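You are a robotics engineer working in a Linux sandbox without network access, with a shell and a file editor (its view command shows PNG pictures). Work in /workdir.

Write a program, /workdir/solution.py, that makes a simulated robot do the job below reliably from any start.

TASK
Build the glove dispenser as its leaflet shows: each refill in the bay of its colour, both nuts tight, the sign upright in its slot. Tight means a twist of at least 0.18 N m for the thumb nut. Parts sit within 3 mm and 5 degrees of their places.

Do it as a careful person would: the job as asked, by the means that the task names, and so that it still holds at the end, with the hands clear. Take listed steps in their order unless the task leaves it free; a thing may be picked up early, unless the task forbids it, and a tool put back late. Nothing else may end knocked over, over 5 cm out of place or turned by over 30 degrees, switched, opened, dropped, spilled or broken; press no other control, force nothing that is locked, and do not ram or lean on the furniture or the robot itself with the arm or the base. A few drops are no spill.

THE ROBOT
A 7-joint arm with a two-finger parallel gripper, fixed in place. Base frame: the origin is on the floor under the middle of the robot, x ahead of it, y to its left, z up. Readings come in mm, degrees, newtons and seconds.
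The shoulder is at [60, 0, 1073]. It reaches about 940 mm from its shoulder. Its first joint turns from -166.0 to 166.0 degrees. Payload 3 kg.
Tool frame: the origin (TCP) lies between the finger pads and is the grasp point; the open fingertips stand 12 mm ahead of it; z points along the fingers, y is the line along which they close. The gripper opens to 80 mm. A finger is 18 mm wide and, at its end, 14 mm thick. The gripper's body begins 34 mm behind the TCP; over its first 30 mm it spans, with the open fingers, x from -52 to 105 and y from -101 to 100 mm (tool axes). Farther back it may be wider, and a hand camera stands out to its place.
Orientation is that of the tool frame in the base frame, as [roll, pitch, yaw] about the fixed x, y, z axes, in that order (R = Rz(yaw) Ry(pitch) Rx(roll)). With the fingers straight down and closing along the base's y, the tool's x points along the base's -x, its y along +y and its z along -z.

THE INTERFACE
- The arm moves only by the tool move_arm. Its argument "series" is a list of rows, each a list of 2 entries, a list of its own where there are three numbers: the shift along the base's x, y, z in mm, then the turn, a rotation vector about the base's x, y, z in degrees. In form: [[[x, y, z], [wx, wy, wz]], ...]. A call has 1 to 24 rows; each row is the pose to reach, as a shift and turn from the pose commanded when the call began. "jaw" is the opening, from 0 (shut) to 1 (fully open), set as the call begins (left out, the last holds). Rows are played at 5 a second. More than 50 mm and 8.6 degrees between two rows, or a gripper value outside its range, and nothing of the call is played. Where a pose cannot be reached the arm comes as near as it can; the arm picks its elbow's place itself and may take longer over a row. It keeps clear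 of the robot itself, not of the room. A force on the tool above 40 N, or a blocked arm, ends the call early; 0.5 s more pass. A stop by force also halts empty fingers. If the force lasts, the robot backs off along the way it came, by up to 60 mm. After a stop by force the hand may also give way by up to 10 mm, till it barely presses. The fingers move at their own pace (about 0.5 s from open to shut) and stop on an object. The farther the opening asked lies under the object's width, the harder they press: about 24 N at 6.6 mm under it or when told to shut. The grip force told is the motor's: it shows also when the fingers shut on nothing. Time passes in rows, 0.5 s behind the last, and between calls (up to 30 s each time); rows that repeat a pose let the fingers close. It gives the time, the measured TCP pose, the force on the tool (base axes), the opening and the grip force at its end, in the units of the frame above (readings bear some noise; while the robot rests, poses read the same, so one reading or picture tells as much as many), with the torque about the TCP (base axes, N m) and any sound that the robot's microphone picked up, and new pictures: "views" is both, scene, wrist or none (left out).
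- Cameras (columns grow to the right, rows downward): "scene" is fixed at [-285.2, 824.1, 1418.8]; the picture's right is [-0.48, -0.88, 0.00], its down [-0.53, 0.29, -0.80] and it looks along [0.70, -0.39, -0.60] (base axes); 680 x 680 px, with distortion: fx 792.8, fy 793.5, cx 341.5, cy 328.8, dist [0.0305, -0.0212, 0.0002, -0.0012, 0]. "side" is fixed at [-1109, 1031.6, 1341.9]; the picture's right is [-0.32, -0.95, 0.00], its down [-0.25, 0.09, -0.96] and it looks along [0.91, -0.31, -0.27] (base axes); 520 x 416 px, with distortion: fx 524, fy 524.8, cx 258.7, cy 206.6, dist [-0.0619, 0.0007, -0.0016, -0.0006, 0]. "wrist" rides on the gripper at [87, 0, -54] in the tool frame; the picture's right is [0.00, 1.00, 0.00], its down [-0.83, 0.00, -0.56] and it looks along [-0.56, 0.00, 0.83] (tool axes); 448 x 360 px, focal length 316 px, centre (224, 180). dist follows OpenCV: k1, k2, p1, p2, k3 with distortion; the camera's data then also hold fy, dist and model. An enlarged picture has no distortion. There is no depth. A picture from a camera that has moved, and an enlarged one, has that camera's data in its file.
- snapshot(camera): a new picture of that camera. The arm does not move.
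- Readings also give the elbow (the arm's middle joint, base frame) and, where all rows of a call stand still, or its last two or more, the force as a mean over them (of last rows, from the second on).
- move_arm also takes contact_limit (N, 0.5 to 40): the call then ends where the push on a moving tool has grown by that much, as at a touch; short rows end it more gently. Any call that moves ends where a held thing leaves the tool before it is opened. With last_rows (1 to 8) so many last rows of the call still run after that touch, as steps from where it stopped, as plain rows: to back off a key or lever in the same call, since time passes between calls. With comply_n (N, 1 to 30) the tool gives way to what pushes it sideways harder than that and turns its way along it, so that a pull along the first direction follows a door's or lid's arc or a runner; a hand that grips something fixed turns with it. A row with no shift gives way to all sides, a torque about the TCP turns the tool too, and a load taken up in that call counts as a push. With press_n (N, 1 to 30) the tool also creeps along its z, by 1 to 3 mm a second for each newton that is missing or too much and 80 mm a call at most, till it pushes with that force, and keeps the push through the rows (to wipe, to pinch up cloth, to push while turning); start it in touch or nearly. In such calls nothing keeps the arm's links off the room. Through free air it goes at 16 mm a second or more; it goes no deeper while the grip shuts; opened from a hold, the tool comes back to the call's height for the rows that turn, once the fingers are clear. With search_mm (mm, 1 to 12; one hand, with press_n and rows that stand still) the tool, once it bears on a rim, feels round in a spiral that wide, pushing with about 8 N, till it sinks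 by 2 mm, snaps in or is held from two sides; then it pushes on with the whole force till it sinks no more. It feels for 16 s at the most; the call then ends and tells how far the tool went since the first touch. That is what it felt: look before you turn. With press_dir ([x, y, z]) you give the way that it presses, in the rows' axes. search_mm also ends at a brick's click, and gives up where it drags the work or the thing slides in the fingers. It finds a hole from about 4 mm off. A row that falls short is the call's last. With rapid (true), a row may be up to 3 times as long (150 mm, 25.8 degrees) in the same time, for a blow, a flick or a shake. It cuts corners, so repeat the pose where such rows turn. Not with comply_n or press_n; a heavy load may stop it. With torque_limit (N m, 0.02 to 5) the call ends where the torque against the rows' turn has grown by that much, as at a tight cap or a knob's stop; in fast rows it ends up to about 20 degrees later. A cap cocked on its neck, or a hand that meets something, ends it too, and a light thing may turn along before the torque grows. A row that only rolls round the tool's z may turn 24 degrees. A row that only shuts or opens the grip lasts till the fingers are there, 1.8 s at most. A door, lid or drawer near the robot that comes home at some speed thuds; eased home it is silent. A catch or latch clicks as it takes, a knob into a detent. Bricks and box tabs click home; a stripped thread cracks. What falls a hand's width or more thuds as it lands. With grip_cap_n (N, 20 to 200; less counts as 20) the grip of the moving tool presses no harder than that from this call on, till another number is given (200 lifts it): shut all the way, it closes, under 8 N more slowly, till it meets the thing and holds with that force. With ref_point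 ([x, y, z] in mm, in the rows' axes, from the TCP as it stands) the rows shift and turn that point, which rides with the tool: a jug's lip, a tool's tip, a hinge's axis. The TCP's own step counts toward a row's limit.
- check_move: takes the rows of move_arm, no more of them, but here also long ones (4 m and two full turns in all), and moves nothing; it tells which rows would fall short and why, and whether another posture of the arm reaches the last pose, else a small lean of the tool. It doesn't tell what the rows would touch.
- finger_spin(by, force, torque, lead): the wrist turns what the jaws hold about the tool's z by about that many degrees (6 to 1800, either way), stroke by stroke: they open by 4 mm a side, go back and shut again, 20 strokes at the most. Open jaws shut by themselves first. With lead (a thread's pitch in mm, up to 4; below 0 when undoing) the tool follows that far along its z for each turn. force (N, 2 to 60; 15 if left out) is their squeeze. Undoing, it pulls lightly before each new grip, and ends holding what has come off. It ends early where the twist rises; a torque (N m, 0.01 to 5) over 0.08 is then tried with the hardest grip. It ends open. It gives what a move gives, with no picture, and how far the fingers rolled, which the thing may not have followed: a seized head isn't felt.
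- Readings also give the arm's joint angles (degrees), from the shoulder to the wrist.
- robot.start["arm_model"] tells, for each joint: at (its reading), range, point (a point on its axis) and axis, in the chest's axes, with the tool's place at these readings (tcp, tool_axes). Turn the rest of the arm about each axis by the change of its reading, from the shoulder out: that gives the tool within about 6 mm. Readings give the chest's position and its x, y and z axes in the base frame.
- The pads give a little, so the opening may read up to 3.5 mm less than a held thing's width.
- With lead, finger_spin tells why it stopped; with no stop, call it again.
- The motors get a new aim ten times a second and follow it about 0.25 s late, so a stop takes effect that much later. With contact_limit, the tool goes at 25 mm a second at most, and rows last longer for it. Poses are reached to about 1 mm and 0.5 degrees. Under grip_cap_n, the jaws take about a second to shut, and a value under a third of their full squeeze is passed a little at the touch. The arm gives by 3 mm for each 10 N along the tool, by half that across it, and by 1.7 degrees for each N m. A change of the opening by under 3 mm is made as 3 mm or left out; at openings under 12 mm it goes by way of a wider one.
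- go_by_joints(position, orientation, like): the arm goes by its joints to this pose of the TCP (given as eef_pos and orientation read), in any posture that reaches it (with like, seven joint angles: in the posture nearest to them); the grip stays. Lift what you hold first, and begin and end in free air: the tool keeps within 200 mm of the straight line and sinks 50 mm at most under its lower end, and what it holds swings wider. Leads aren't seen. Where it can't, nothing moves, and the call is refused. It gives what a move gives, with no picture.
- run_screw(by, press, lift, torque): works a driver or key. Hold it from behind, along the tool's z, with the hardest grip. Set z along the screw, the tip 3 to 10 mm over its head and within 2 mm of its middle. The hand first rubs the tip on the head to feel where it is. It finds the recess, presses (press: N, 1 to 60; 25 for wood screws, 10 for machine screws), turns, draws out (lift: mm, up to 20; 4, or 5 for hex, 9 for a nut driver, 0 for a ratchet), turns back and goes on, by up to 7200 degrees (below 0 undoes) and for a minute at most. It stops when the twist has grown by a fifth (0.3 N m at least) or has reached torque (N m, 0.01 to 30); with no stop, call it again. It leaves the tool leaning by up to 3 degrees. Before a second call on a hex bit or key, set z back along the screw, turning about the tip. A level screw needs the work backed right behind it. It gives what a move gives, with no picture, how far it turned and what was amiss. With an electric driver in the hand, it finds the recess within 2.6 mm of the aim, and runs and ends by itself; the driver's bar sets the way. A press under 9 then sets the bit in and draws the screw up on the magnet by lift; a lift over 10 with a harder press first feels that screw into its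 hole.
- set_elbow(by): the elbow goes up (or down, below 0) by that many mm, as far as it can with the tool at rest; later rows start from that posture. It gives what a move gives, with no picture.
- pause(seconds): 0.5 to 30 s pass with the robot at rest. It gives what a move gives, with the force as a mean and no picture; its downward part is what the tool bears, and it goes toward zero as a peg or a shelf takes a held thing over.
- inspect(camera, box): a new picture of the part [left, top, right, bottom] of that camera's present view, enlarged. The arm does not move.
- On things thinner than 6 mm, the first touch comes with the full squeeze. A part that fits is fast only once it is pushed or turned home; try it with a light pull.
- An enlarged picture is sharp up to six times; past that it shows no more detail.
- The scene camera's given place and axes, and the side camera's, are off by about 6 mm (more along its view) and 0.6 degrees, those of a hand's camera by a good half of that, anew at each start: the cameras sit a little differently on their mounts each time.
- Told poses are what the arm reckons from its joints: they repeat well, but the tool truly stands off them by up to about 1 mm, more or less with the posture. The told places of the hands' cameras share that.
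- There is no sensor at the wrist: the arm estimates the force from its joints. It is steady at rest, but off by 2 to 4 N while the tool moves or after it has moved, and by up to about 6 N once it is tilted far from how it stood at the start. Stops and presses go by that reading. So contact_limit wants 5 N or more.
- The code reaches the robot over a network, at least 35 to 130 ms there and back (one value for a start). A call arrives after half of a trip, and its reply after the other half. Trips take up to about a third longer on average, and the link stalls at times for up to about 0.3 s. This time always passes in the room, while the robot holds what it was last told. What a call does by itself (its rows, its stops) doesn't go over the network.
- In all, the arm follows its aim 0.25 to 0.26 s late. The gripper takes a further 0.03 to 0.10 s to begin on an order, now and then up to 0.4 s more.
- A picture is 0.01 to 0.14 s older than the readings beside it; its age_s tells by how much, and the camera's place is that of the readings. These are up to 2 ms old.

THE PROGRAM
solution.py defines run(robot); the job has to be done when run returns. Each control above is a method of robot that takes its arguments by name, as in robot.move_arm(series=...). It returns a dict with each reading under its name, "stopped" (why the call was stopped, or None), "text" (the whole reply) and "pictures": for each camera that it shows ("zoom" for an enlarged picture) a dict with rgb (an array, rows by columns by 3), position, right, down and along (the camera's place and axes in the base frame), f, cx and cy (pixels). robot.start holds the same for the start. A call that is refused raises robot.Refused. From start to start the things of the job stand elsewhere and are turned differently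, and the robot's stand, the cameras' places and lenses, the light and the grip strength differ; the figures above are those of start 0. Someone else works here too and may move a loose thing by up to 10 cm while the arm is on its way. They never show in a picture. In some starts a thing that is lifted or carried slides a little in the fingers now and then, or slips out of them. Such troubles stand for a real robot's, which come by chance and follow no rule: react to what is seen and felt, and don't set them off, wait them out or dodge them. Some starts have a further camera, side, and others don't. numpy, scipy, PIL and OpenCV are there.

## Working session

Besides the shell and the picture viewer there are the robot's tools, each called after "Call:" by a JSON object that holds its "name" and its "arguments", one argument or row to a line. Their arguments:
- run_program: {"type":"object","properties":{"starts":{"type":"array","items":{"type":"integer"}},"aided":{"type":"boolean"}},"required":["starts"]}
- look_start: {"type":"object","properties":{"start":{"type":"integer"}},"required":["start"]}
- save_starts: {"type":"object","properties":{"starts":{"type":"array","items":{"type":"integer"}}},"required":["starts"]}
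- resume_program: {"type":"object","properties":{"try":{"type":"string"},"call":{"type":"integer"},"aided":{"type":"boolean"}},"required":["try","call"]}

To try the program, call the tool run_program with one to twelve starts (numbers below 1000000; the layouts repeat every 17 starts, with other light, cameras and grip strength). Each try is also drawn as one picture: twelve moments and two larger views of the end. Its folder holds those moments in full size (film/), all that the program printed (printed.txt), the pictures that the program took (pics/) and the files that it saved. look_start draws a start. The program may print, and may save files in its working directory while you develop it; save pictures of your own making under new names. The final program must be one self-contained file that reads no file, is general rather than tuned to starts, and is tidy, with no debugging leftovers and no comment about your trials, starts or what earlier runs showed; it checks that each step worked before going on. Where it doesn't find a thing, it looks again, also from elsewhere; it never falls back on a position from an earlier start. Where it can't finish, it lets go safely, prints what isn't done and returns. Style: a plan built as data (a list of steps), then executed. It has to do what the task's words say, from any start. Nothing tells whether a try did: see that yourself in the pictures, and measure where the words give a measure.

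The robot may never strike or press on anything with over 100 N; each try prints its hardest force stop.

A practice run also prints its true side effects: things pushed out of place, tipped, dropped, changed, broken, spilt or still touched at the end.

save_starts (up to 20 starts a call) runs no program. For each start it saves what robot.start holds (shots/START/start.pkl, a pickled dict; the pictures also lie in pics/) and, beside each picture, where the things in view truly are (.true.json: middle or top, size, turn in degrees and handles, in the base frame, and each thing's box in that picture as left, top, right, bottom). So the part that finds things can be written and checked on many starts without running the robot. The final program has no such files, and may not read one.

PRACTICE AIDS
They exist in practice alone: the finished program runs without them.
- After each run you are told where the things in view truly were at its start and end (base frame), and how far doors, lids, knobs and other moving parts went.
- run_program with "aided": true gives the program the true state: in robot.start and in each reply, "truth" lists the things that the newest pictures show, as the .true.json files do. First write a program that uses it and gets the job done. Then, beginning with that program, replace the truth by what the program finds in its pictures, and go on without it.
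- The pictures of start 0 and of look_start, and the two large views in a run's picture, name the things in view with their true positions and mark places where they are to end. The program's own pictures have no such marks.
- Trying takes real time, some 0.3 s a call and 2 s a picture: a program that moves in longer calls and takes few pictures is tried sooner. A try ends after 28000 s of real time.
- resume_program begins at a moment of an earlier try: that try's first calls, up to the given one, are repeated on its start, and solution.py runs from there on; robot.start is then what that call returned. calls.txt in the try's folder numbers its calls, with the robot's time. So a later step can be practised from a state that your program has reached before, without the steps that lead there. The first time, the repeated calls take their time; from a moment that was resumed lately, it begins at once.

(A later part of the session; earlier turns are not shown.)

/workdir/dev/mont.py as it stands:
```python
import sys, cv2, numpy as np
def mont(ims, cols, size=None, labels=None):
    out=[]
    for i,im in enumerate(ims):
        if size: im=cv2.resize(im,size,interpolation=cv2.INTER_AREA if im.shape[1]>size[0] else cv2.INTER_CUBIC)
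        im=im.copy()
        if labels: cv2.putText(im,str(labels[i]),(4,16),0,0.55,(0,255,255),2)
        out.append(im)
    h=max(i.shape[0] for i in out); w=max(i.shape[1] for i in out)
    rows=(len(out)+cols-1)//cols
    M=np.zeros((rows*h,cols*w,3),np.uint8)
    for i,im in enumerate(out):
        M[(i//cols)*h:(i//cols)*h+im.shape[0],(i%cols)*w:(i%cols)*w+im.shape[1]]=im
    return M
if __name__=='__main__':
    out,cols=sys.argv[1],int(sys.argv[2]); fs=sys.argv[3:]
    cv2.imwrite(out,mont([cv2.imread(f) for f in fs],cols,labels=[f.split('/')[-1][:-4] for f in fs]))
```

View /workdir/v/all0.png

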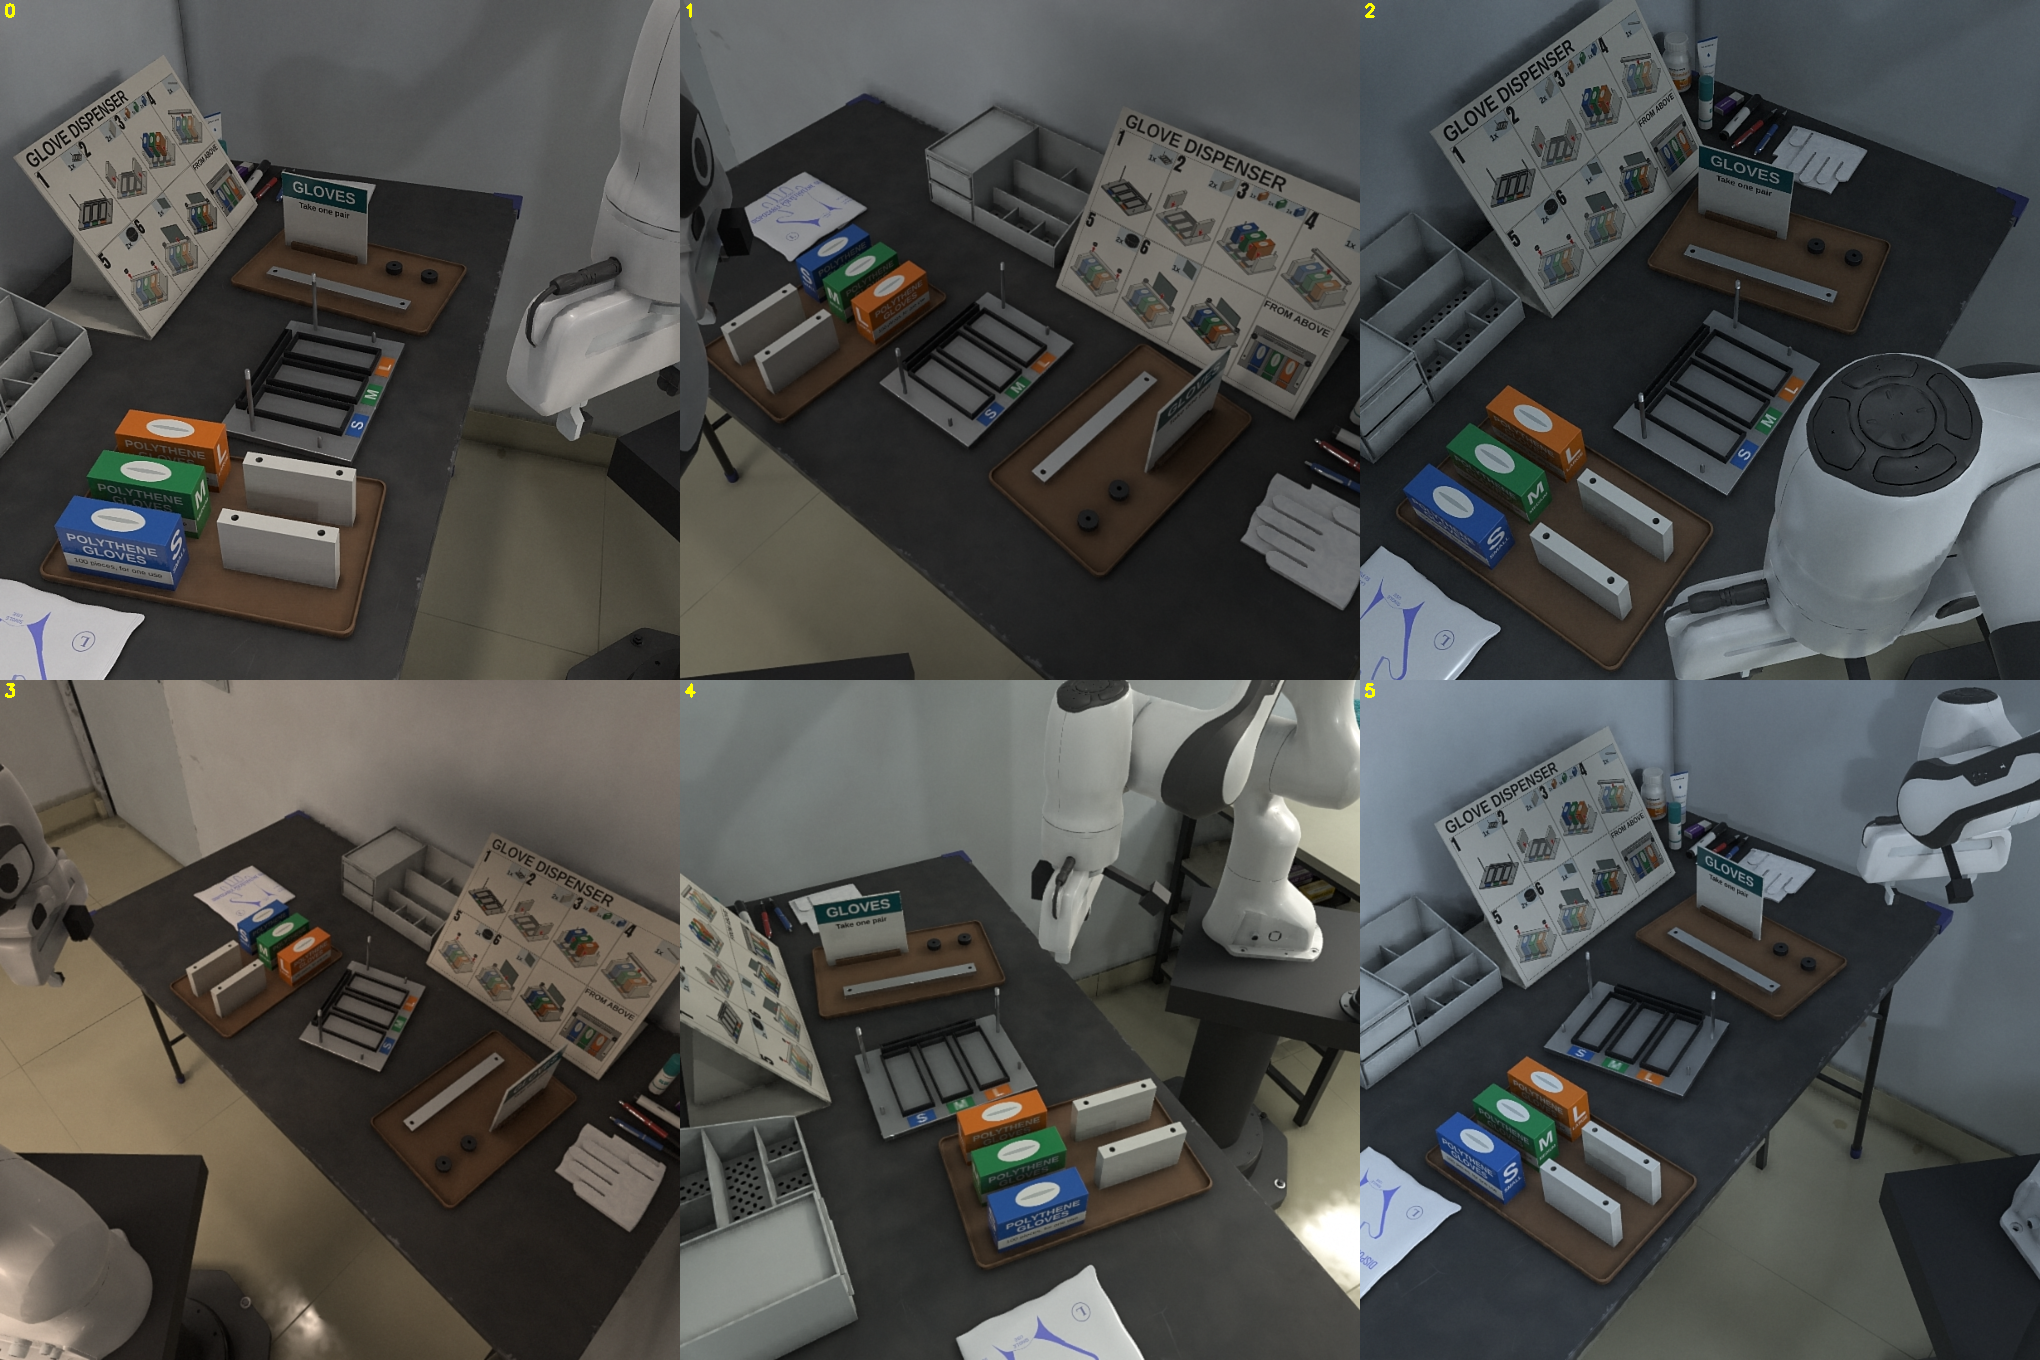

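View /workdir/v/all1.png

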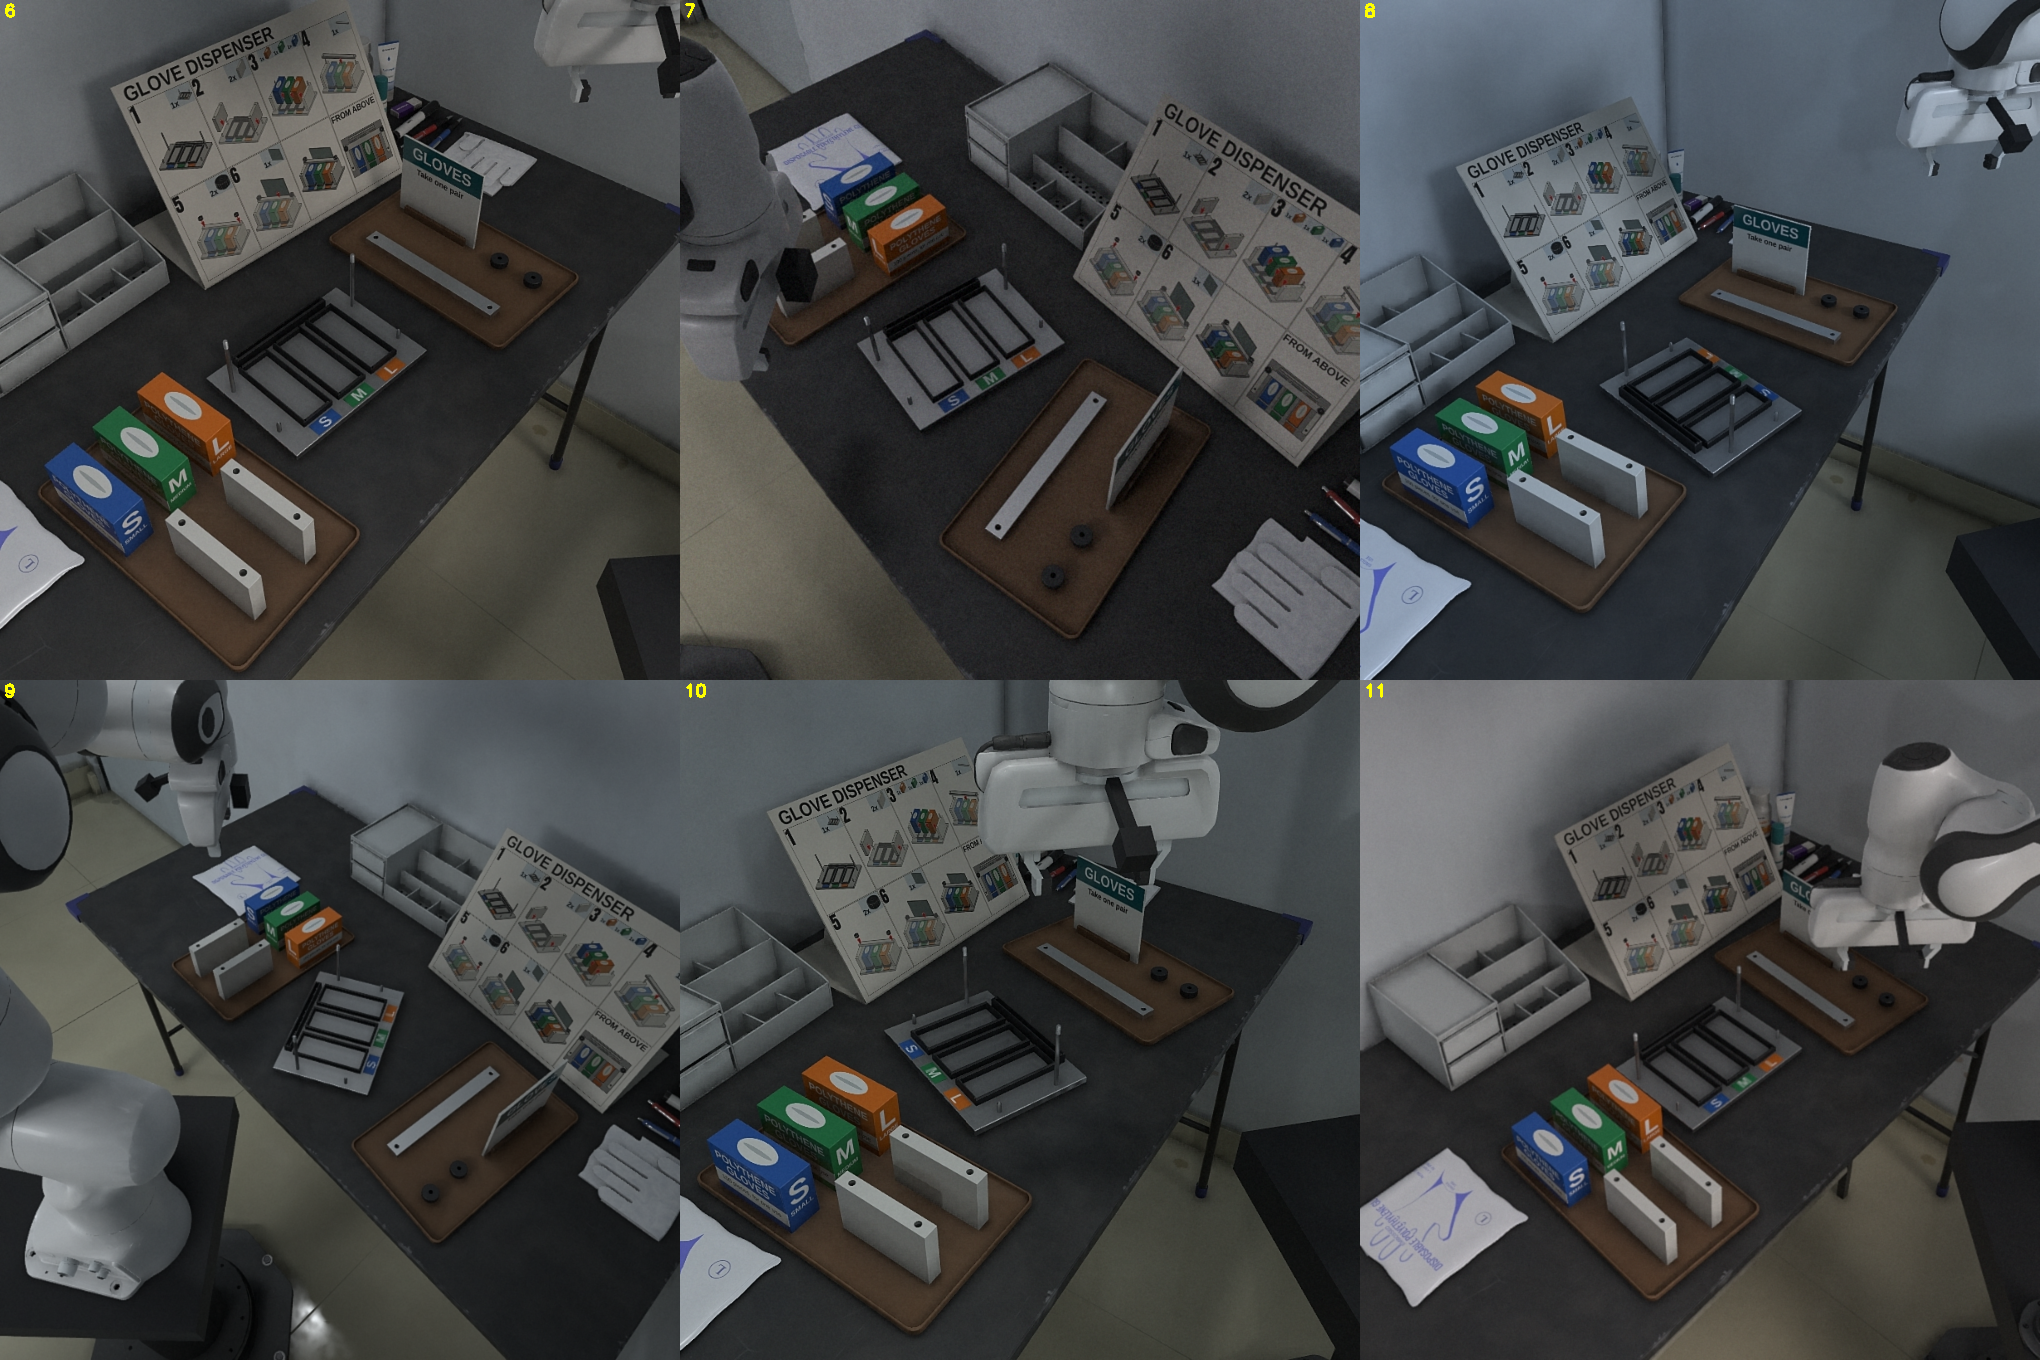

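View /workdir/v/all2.png

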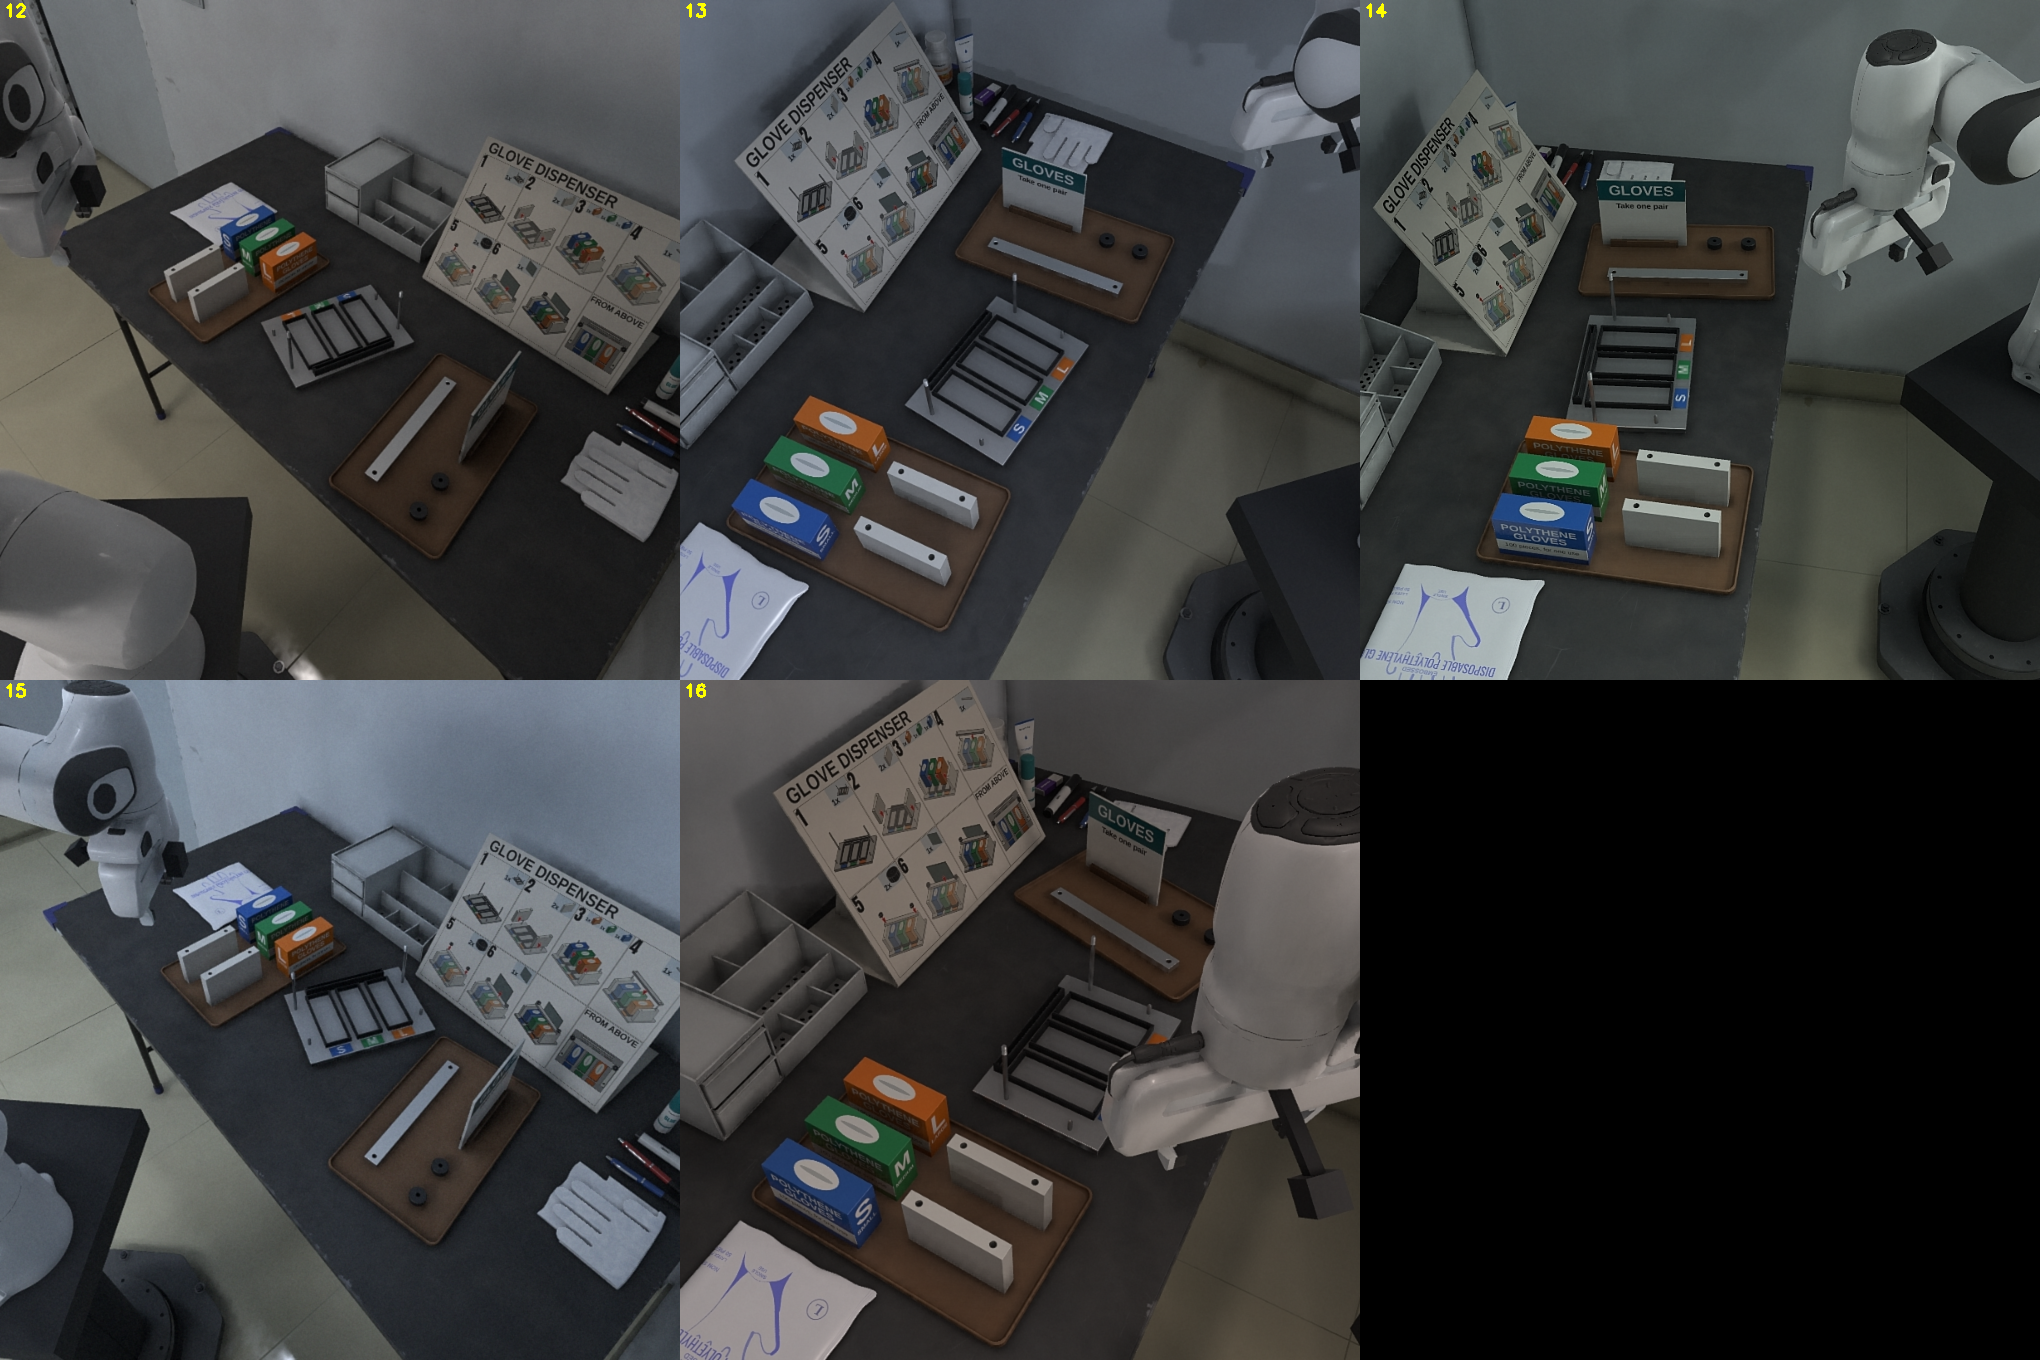

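```bash
cd /workdir; python3 -c "
import json,pickle,glob
for i in range(17):
    d=pickle.load(open(f'shots/{i}/start.pkl','rb'))
    T={}
    for f in glob.glob(f'shots/{i}/pics/*.true.json'):
        for t in json.load(open(f))['things']:
            T[(t['name'],tuple(t['centre']))]=t
    print(i,'eef',d['eef_pos'],d['orientation'],'chest',d['chest position'],'sh',d['arm_model']['point'][0],list(d['pictures']),'scene',d['pictures']['scene']['position'],d['pictures']['scene']['f'],d['pictures']['wrist']['f'])
    print('   ',' | '.join(f\"{k[0].split()[0][:4]} {int(k[1][0])},{int(k[1][1])},{int(k[1][2])} y{int(t['yaw'])}\" for k,t in sorted(T.items())))
    if i in (0,5,9): print('   ',[(k[0],t['size']) for k,t in sorted(T.items())])
"
```

```text
0 eef [-10.7, 453.4, 1042.6] [179.9, 0.2, 179.9] chest [-0.1, -0.1, 1072.8] sh [60.0, 0.0, 0.0] ['scene', 'wrist', 'side'] scene [-285.2  824.1 1418.8] 792.8 316.1
    blue 277,778,760 y-41 | disp 435,480,774 y-47 | glov 730,315,791 y37 | gree 327,735,760 y-41 | keep 622,351,729 y37 | oran 377,692,760 y-41 | side 195,643,760 y-41 | side 255,591,760 y-41 | thum 578,209,731 y-53 | thum 626,245,731 y-53
    [('blue glove refill', [40.0, 116.0, 72.0]), ('dispenser base', [240.0, 174.0, 108.0]), ('gloves sign', [150.0, 4.0, 135.0]), ('green glove refill', [40.0, 116.0, 72.0]), ('keeper bar', [238.0, 24.0, 10.0]), ('orange glove refill', [40.0, 116.0, 72.0]), ('side cheek', [18.0, 120.0, 73.0]), ('side cheek', [18.0, 120.0, 73.0]), ('thumb nut', [26.0, 26.0, 15.0]), ('thumb nut', [26.0, 26.0, 15.0])]
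1 eef [-13.8, 526.5, 1027.6] [180.0, 0.0, 180.0] chest [-0.2, -0.2, 1073.0] sh [60.0, 0.0, 0.0] ['scene', 'wrist', 'side'] scene [ 252.3  -94.4 1598.9] 753.5 316.1
    blue 52,834,760 y-47 | disp 266,627,774 y45 | glov 532,469,791 y39 | gree 97,786,760 y-47 | keep 423,500,729 y39 | oran 141,737,760 y-47 | refi 39,733,725 y-47 | side -45,710,760 y-47 | side 9,651,760 y-47 | thum 386,356,731 y-51 | thum 432,394,731 y-51
2 eef [-3.3, 485.1, 1048.5] [-180.0, 0.1, 180.0] chest [0.0, 0.1, 1073.1] sh [60.0, 0.0, 0.0] ['scene', 'wrist', 'side'] scene [-162.2  604.3 1610.4] 808.2 316.1
    blue 300,779,760 y-46 | disp 422,446,774 y-46 | glov 737,338,791 y54 | gree 346,732,760 y-46 | keep 624,339,729 y54 | oran 391,685,760 y-46 | side 206,652,760 y-46 | side 261,594,760 y-46 | thum 625,191,731 y-36 | thum 660,239,731 y-36
3 eef [-16.8, 398.0, 1020.1] [-180.0, 0.0, 180.0] chest [0.1, -0.0, 1072.7] sh [60.0, 0.0, 0.0] ['scene', 'wrist', 'side'] scene [ 401.6 -185.1 1606. ] 557.8 316.1
    blue 210,755,760 y-43 | disp 435,538,774 y65 | glov 708,325,791 y39 | gree 258,710,760 y-43 | keep 599,355,729 y39 | oran 306,664,760 y-43 | side 122,624,760 y-43 | side 180,569,760 y-43 | thum 562,211,731 y-51 | thum 608,249,731 y-51
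4 eef [290.3, 470.1, 1006.8] [180.0, 0.0, 180.0] chest [0.1, 0.1, 1073.0] sh [60.0, 0.0, 0.0] ['scene', 'wrist', 'side'] scene [ 148.3 1107.1 1482.4] 636.3 316.1
    blue 256,718,760 y-51 | disp 468,520,774 y-138 | glov 718,300,791 y35 | gree 297,666,760 y-51 | keep 611,338,729 y35 | oran 339,614,760 y-51 | refi 236,617,725 y-51 | side 150,600,760 y-51 | side 200,538,760 y-51 | thum 564,197,731 y-55 | thum 613,232,731 y-55
5 eef [431.7, 110.3, 1005.7] [180.0, 0.0, 180.0] chest [-0.1, -0.0, 1073.0] sh [60.0, 0.0, 0.0] ['scene', 'wrist', 'side'] scene [-558.6  603.1 1748.4] 926.8 316.1
    blue 261,752,760 y-46 | disp 494,514,774 y-124 | disp 688,311,729 y-51 | glov 767,317,791 y39 | gree 307,704,760 y-46 | keep 658,348,729 y39 | oran 353,657,760 y-46 | side 167,625,760 y-46 | side 223,567,760 y-46 | thum 620,204,731 y-51 | thum 667,242,731 y-51
    [('blue glove refill', [40.0, 116.0, 72.0]), ('dispenser base', [240.0, 174.0, 108.0]), ('dispenser fittings tray', [200.0, 330.0, 18.0]), ('gloves sign', [150.0, 4.0, 135.0]), ('green glove refill', [40.0, 116.0, 72.0]), ('keeper bar', [238.0, 24.0, 10.0]), ('orange glove refill', [40.0, 116.0, 72.0]), ('side cheek', [18.0, 120.0, 73.0]), ('side cheek', [18.0, 120.0, 73.0]), ('thumb nut', [26.0, 26.0, 15.0]), ('thumb nut', [26.0, 26.0, 15.0])]
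6 eef [494.4, 185.8, 1106.4] [180.0, -0.1, 180.0] chest [0.0, 0.1, 1072.8] sh [60.0, 0.0, 0.0] ['scene', 'wrist', 'side'] scene [-239.4  516.5 1554.6] 807.3 316.1
    blue 265,765,760 y-43 | disp 469,513,774 y-49 | disp 667,304,729 y-48 | glov 746,313,791 y42 | gree 313,720,760 y-43 | keep 635,339,729 y42 | oran 362,675,760 y-43 | side 178,633,760 y-43 | side 236,579,760 y-43 | thum 604,194,731 y-48 | thum 649,234,731 y-48
7 eef [388.6, 290.6, 1041.7] [180.0, 0.1, 179.9] chest [-0.1, 0.0, 1073.1] sh [60.0, 0.0, 0.0] ['scene', 'wrist', 'side'] scene [ 667.3 -140.4 1630.1] 776.4 316.1
    blue 329,759,760 y-44 | disp 522,491,774 y40 | disp 699,290,729 y-31 | glov 771,322,791 y59 | gree 376,713,760 y-44 | keep 658,315,729 y59 | oran 424,667,760 y-44 | side 239,629,760 y-44 | side 297,573,760 y-44 | thum 670,166,731 y-31 | thum 701,218,731 y-31
8 eef [541.5, 45.7, 1017.7] [-180.0, 0.0, -180.0] chest [0.1, -0.0, 1073.0] sh [60.0, 0.0, 0.0] ['scene', 'wrist', 'side'] scene [-258.2  623.1 1384.3] 691.8 316.1
    blue 378,776,760 y-47 | disp 476,438,774 y29 | disp 684,228,729 y-49 | glov 762,237,791 y41 | gree 423,728,760 y-47 | keep 652,264,729 y41 | oran 468,680,760 y-47 | side 282,650,760 y-47 | side 337,591,760 y-47 | thum 620,119,731 y-49 | thum 665,158,731 y-49
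9 eef [147.3, 500.3, 1064.1] [180.0, 0.0, 180.0] chest [-0.1, 0.1, 1073.0] sh [60.0, 0.0, 0.0] ['scene', 'wrist', 'side'] scene [ 359.  -262.1 1595.9] 583.8 316.1
    blue 185,669,760 y-46 | disp 338,371,774 y73 | glov 625,178,791 y40 | gree 231,622,760 y-46 | keep 515,208,729 y40 | oran 277,575,760 y-46 | refi 175,567,725 y-46 | side 91,542,760 y-46 | side 147,484,760 y-46 | thum 480,63,731 y-50 | thum 526,102,731 y-50
    [('blue glove refill', [40.0, 116.0, 72.0]), ('dispenser base', [240.0, 174.0, 108.0]), ('gloves sign', [150.0, 4.0, 135.0]), ('green glove refill', [40.0, 116.0, 72.0]), ('keeper bar', [238.0, 24.0, 10.0]), ('orange glove refill', [40.0, 116.0, 72.0]), ('refill tray', [200.0, 330.0, 11.0]), ('side cheek', [18.0, 120.0, 73.0]), ('side cheek', [18.0, 120.0, 73.0]), ('thumb nut', [26.0, 26.0, 15.0]), ('thumb nut', [26.0, 26.0, 15.0])]
10 eef [173.3, 419.2, 1092.6] [180.0, 0.0, -179.9] chest [-0.1, -0.0, 1073.0] sh [60.0, 0.0, 0.0] ['scene', 'wrist', 'side'] scene [-415.5  617.7 1403.4] 770.0 316.1
    blue 192,762,760 y-47 | disp 382,492,774 y-157 | glov 628,242,791 y28 | gree 237,714,760 y-47 | keep 527,295,729 y28 | oran 282,665,760 y-47 | refi 180,660,725 y-47 | side 96,637,760 y-47 | side 150,578,760 y-47 | thum 462,161,731 y-62 | thum 515,189,731 y-62
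11 eef [208.1, 340.4, 1013.0] [-180.0, 0.0, 180.0] chest [0.0, 0.0, 1072.9] sh [60.0, 0.0, 0.0] ['scene', 'wrist', 'side'] scene [-708.9  589.9 1766.9] 926.8 316.1
    blue 104,788,760 y-48 | disp 318,563,774 y-48 | disp 509,369,729 y-51 | glov 588,374,791 y39 | gree 148,739,760 y-48 | keep 479,406,729 y39 | oran 192,690,760 y-48 | side 6,664,760 y-48 | side 59,605,760 y-48 | thum 440,263,731 y-51 | thum 487,300,731 y-51
12 eef [-28.2, 399.0, 1097.2] [-179.9, 0.0, -180.0] chest [-0.1, 0.1, 1073.1] sh [60.0, 0.0, 0.0] ['scene', 'wrist', 'side'] scene [ 305.3 -185.9 1555.9] 583.2 316.1
    blue 111,818,760 y-47 | disp 297,553,774 y-155 | glov 536,334,791 y51 | gree 157,770,760 y-47 | keep 423,342,729 y51 | oran 202,722,760 y-47 | side 16,692,760 y-47 | side 71,634,760 y-47 | thum 416,193,731 y-39 | thum 454,240,731 y-39
13 eef [482.0, 55.4, 1033.0] [-180.0, 0.0, 179.9] chest [-0.1, -0.1, 1072.8] sh [60.0, 0.0, 0.0] ['scene', 'wrist', 'side'] scene [-103.5  592.2 1664.3] 718.1 316.1
    blue 291,792,760 y-41 | disp 442,470,774 y-49 | disp 657,294,729 y-42 | glov 733,313,791 y48 | gree 341,749,760 y-41 | keep 621,326,729 y48 | oran 391,706,760 y-41 | side 209,657,760 y-41 | side 270,605,760 y-41 | thum 607,178,731 y-42 | thum 647,223,731 y-42
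14 eef [148.9, 342.5, 1016.6] [180.0, 0.0, -179.9] chest [0.1, -0.2, 1073.0] sh [60.0, 0.0, 0.0] ['scene', 'wrist', 'side'] scene [-457.4 1031.  1721.9] 926.8 316.1
    blue 218,789,760 y-45 | disp 421,531,774 y-39 | glov 684,342,791 y52 | gree 265,742,760 y-45 | keep 571,348,729 y52 | oran 312,696,760 y-45 | side 126,660,760 y-45 | side 183,604,760 y-45 | thum 566,200,731 y-38 | thum 603,247,731 y-38
15 eef [199.1, 404.7, 1027.3] [-180.0, 0.0, 180.0] chest [-0.2, 0.0, 1073.2] sh [60.0, 0.0, 0.0] ['scene', 'wrist', 'side'] scene [ 519.9 -267.4 1570.2] 591.6 316.1
    blue 288,693,760 y-44 | disp 498,463,774 y24 | glov 717,258,791 y55 | gree 335,647,760 y-44 | keep 604,258,729 y55 | oran 382,601,760 y-44 | refi 281,591,725 y-44 | side 198,562,760 y-44 | side 255,507,760 y-44 | thum 608,109,731 y-35 | thum 642,158,731 y-35
16 eef [216.9, 386.0, 1015.2] [-180.0, 0.0, 180.0] chest [0.0, -0.1, 1073.0] sh [60.0, 0.0, 0.0] ['scene', 'wrist', 'side'] scene [ -73.1  627.9 1506.6] 807.1 316.1
    blue 426,711,760 y-47 | disp 553,375,774 y-48 | glov 875,195,791 y27 | gree 471,663,760 y-47 | keep 775,248,729 y27 | oran 516,614,760 y-47 | refi 414,610,725 y-47 | side 329,586,760 y-47 | side 384,527,760 y-47 | thum 708,116,731 y-63 | thum 762,143,731 y-63
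```

```bash
cd /workdir; cat > solution.py <<'E'
import pickle
def run(robot):
    print(dir(robot))
    r=robot.inspect(camera='scene', box=[105,0,405,300])
    print(r['text']); print({k:(v if k!='rgb' else v.shape) for k,v in r['pictures']['zoom'].items()})
    for b in ([115,90,235,210],[190,60,300,170],[240,20,350,130],[290,10,400,120],[160,170,270,280],[230,140,340,250],[290,100,400,210],[200,250,430,470]):
        r=robot.inspect(camera='scene', box=b)
    r=robot.inspect(camera='wrist', box=[100,100,300,300])
    print(r['text']); print({k:(v if k!='rgb' else v.shape) for k,v in r['pictures']['zoom'].items()})
    print(r.keys())
    print(r.get('truth'))
E
```

```text
(no output)
```

Call:
{"name": "run_program", "arguments": {
  "starts": [6],
  "aided": true
}}

```text
start 6: the program ran to its end; ended at 1 s after 10 calls; force stops 0; side effects: none; picture: runs/002_start6/film.png
truly, at the start (base frame, mm): dispenser base middle [469.0, 513.0, 774.0], turned -49.0 degrees; side cheek middle [178.0, 633.0, 760.0], turned -43.0 degrees; side cheek middle [236.0, 579.0, 760.0], turned -43.0 degrees; blue glove refill middle [265.0, 765.0, 760.0], turned -43.0 degrees; green glove refill middle [313.0, 720.0, 760.0], turned -43.0 degrees; orange glove refill middle [362.0, 675.0, 760.0], turned -43.0 degrees; keeper bar middle [635.0, 339.0, 729.0], turned 42.0 degrees; gloves sign middle [746.0, 313.0, 791.0], turned 42.0 degrees; thumb nut middle [649.0, 234.0, 731.0], turned -48.0 degrees; thumb nut middle [604.0, 194.0, 731.0], turned -48.0 degrees; dispenser fittings tray middle [667.0, 304.0, 729.0], turned -48.0 degrees
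truly, at the end (base frame, mm): dispenser base middle [469.0, 513.0, 774.0], turned -49.0 degrees; side cheek middle [178.0, 633.0, 760.0], turned -43.0 degrees; side cheek middle [236.0, 579.0, 760.0], turned -43.0 degrees; blue glove refill middle [265.0, 765.0, 760.0], turned -43.0 degrees; green glove refill middle [313.0, 720.0, 760.0], turned -43.0 degrees; orange glove refill middle [362.0, 675.0, 760.0], turned -43.0 degrees; keeper bar middle [635.0, 339.0, 729.0], turned 42.0 degrees; gloves sign middle [746.0, 313.0, 791.0], turned 42.0 degrees; thumb nut middle [649.0, 234.0, 731.0], turned -48.0 degrees; thumb nut middle [604.0, 194.0, 731.0], turned -48.0 degrees; dispenser fittings tray middle [667.0, 304.0, 729.0], turned -48.0 degrees
', '__module__', '__ne__', '__new__', '__reduce__', '__reduce_ex__', '__repr__', '__setattr__', '__sizeof__', '__static_attributes__', '__str__', '__subclasshook__', '__weakref__', '_answer', '_n', 'start']
2.27 times; it has an f, cx and cy of its own
{'position': array([-239.4,  516.5, 1554.6]), 'right': array([-0.0643, -0.9979,  0.    ]), 'down': array([-0.7333,  0.0473, -0.6783]), 'along': array([ 0.6769, -0.0436, -0.7348]), 'f': 1834.9, 'cx': 535.5, 'cy': 744.3, 'age_s': 0.039, 'rgb': (680, 680, 3)}
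1.80 times; it has an f, cx and cy of its own
{'position': array([ 407.6,  184.9, 1160.8]), 'right': array([-1.e-04,  1.e+00,  0.e+00]), 'down': array([0.8278, 0.    , 0.5611]), 'along': array([ 0.5611,  0.    , -0.8278]), 'f': 569.1, 'cx': 267.2, 'cy': 144.0, 'age_s': 0.02, 'rgb': (360, 448, 3)}
dict_keys(['stopped', 'text', '1.80 times; it has an f, cx and cy of its own', 'truth', 'pictures'])
[{'name': 'dispenser base', 'centre': [469.0, 513.0, 774.0], 'size': [240.0, 174.0, 108.0], 'yaw': -49.0, 'tilt': 0, 'foot_top_z': [720.0, 828.0]}, {'name': 'side cheek', 'centre': [178.0, 633.0, 760.0], 'size': [18.0, 120.0, 73.0], 'yaw': -43.0, 'tilt': 0, 'foot_top_z': [724.0, 797.0]}, {'name': 'side cheek', 'centre': [236.0, 579.0, 760.0], 'size': [18.0, 120.0, 73.0], 'yaw': -43.0, 'tilt': 0, 'foot_top_z': [724.0, 797.0]}, {'name': 'blue glove refill', 'centre': [265.0, 765.0, 760.0], 'size': [40.0, 116.0, 72.0], 'yaw': -43.0, 'tilt': 0, 'foot_top_z': [724.0, 796.0]}, {'name': 'green glove refill', 'centre': [313.0, 720.0, 760.0], 'size': [40.0, 116.0, 72.0], 'yaw': -43.0, 'tilt': 0, 'foot_top_z': [724.0, 796.0]}, {'name': 'orange glove refill', 'centre': [362.0, 675.0, 760.0], 'size': [40.0, 116.0, 72.0], 'yaw': -43.0, 'tilt': 0, 'foot_top_z': [724.0, 796.0]}, {'name': 'keeper bar', 'centre': [635.0, 339.0, 729.0], 'size': [238.0, 24.0, 10.0], 'yaw': 42.0, 'tilt': 0, 'foot_top_z': [724.0, 734.0]}, {'name': 'gloves sign', 'centre': [746.0, 313.0, 791.0], 'size': [150.0, 4.0, 135.0], 'yaw': 42.0, 'tilt': 0, 'foot_top_z': [724.0, 859.0]}, {'name': 'thumb nut', 'centre': [649.0, 234.0, 731.0], 'size': [26.0, 26.0, 15.0], 'yaw': -48.0, 'tilt': 0, 'foot_top_z': [724.0, 739.0]}, {'name': 'thumb nut', 'centre': [604.0, 194.0, 731.0], 'size': [26.0, 26.0, 15.0], 'yaw': -48.0, 'tilt':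 0, 'foot_top_z': [724.0, 739.0]}, {'name': 'dispenser fittings tray', 'centre': [667.0, 304.0, 729.0], 'size': [200.0, 330.0, 18.0], 'yaw': -48.0, 'tilt': 0, 'foot_top_z': [720.0, 738.0]}]
```

```bash
cd /workdir; ls -R runs/002_start6; cat runs/002_start6/calls.txt; python3 dev/mont.py v/a.png 3 $(ls runs/002_start6/pics/*zoom*.png | head -9)
```

```text
runs/002_start6:
calls.txt
film
film.png
pics
printed.txt
solution.py

runs/002_start6/film:
00_0s.png
01_0s.png
02_0s.png
03_0s.png
04_0s.png
05_0s.png
06_1s.png
07_1s.png
08_1s.png
09_1s.png
10_1s.png
11_1s.png

runs/002_start6/pics:
000_scene.json
000_scene.png
000_side.json
000_side.png
000_wrist.json
000_wrist.png
001_zoom.json
001_zoom.png
002_zoom.json
002_zoom.png
003_zoom.json
003_zoom.png
004_zoom.json
004_zoom.png
005_zoom.json
005_zoom.png
006_zoom.json
006_zoom.png
007_zoom.json
007_zoom.png
008_zoom.json
008_zoom.png
009_zoom.json
009_zoom.png
010_zoom.json
010_zoom.png
1 0.1 s inspect
2 0.2 s inspect
3 0.3 s inspect
4 0.5 s inspect
5 0.6 s inspect
6 0.7 s inspect
7 0.8 s inspect
8 0.9 s inspect
9 1.1 s inspect
10 1.2 s inspect
```

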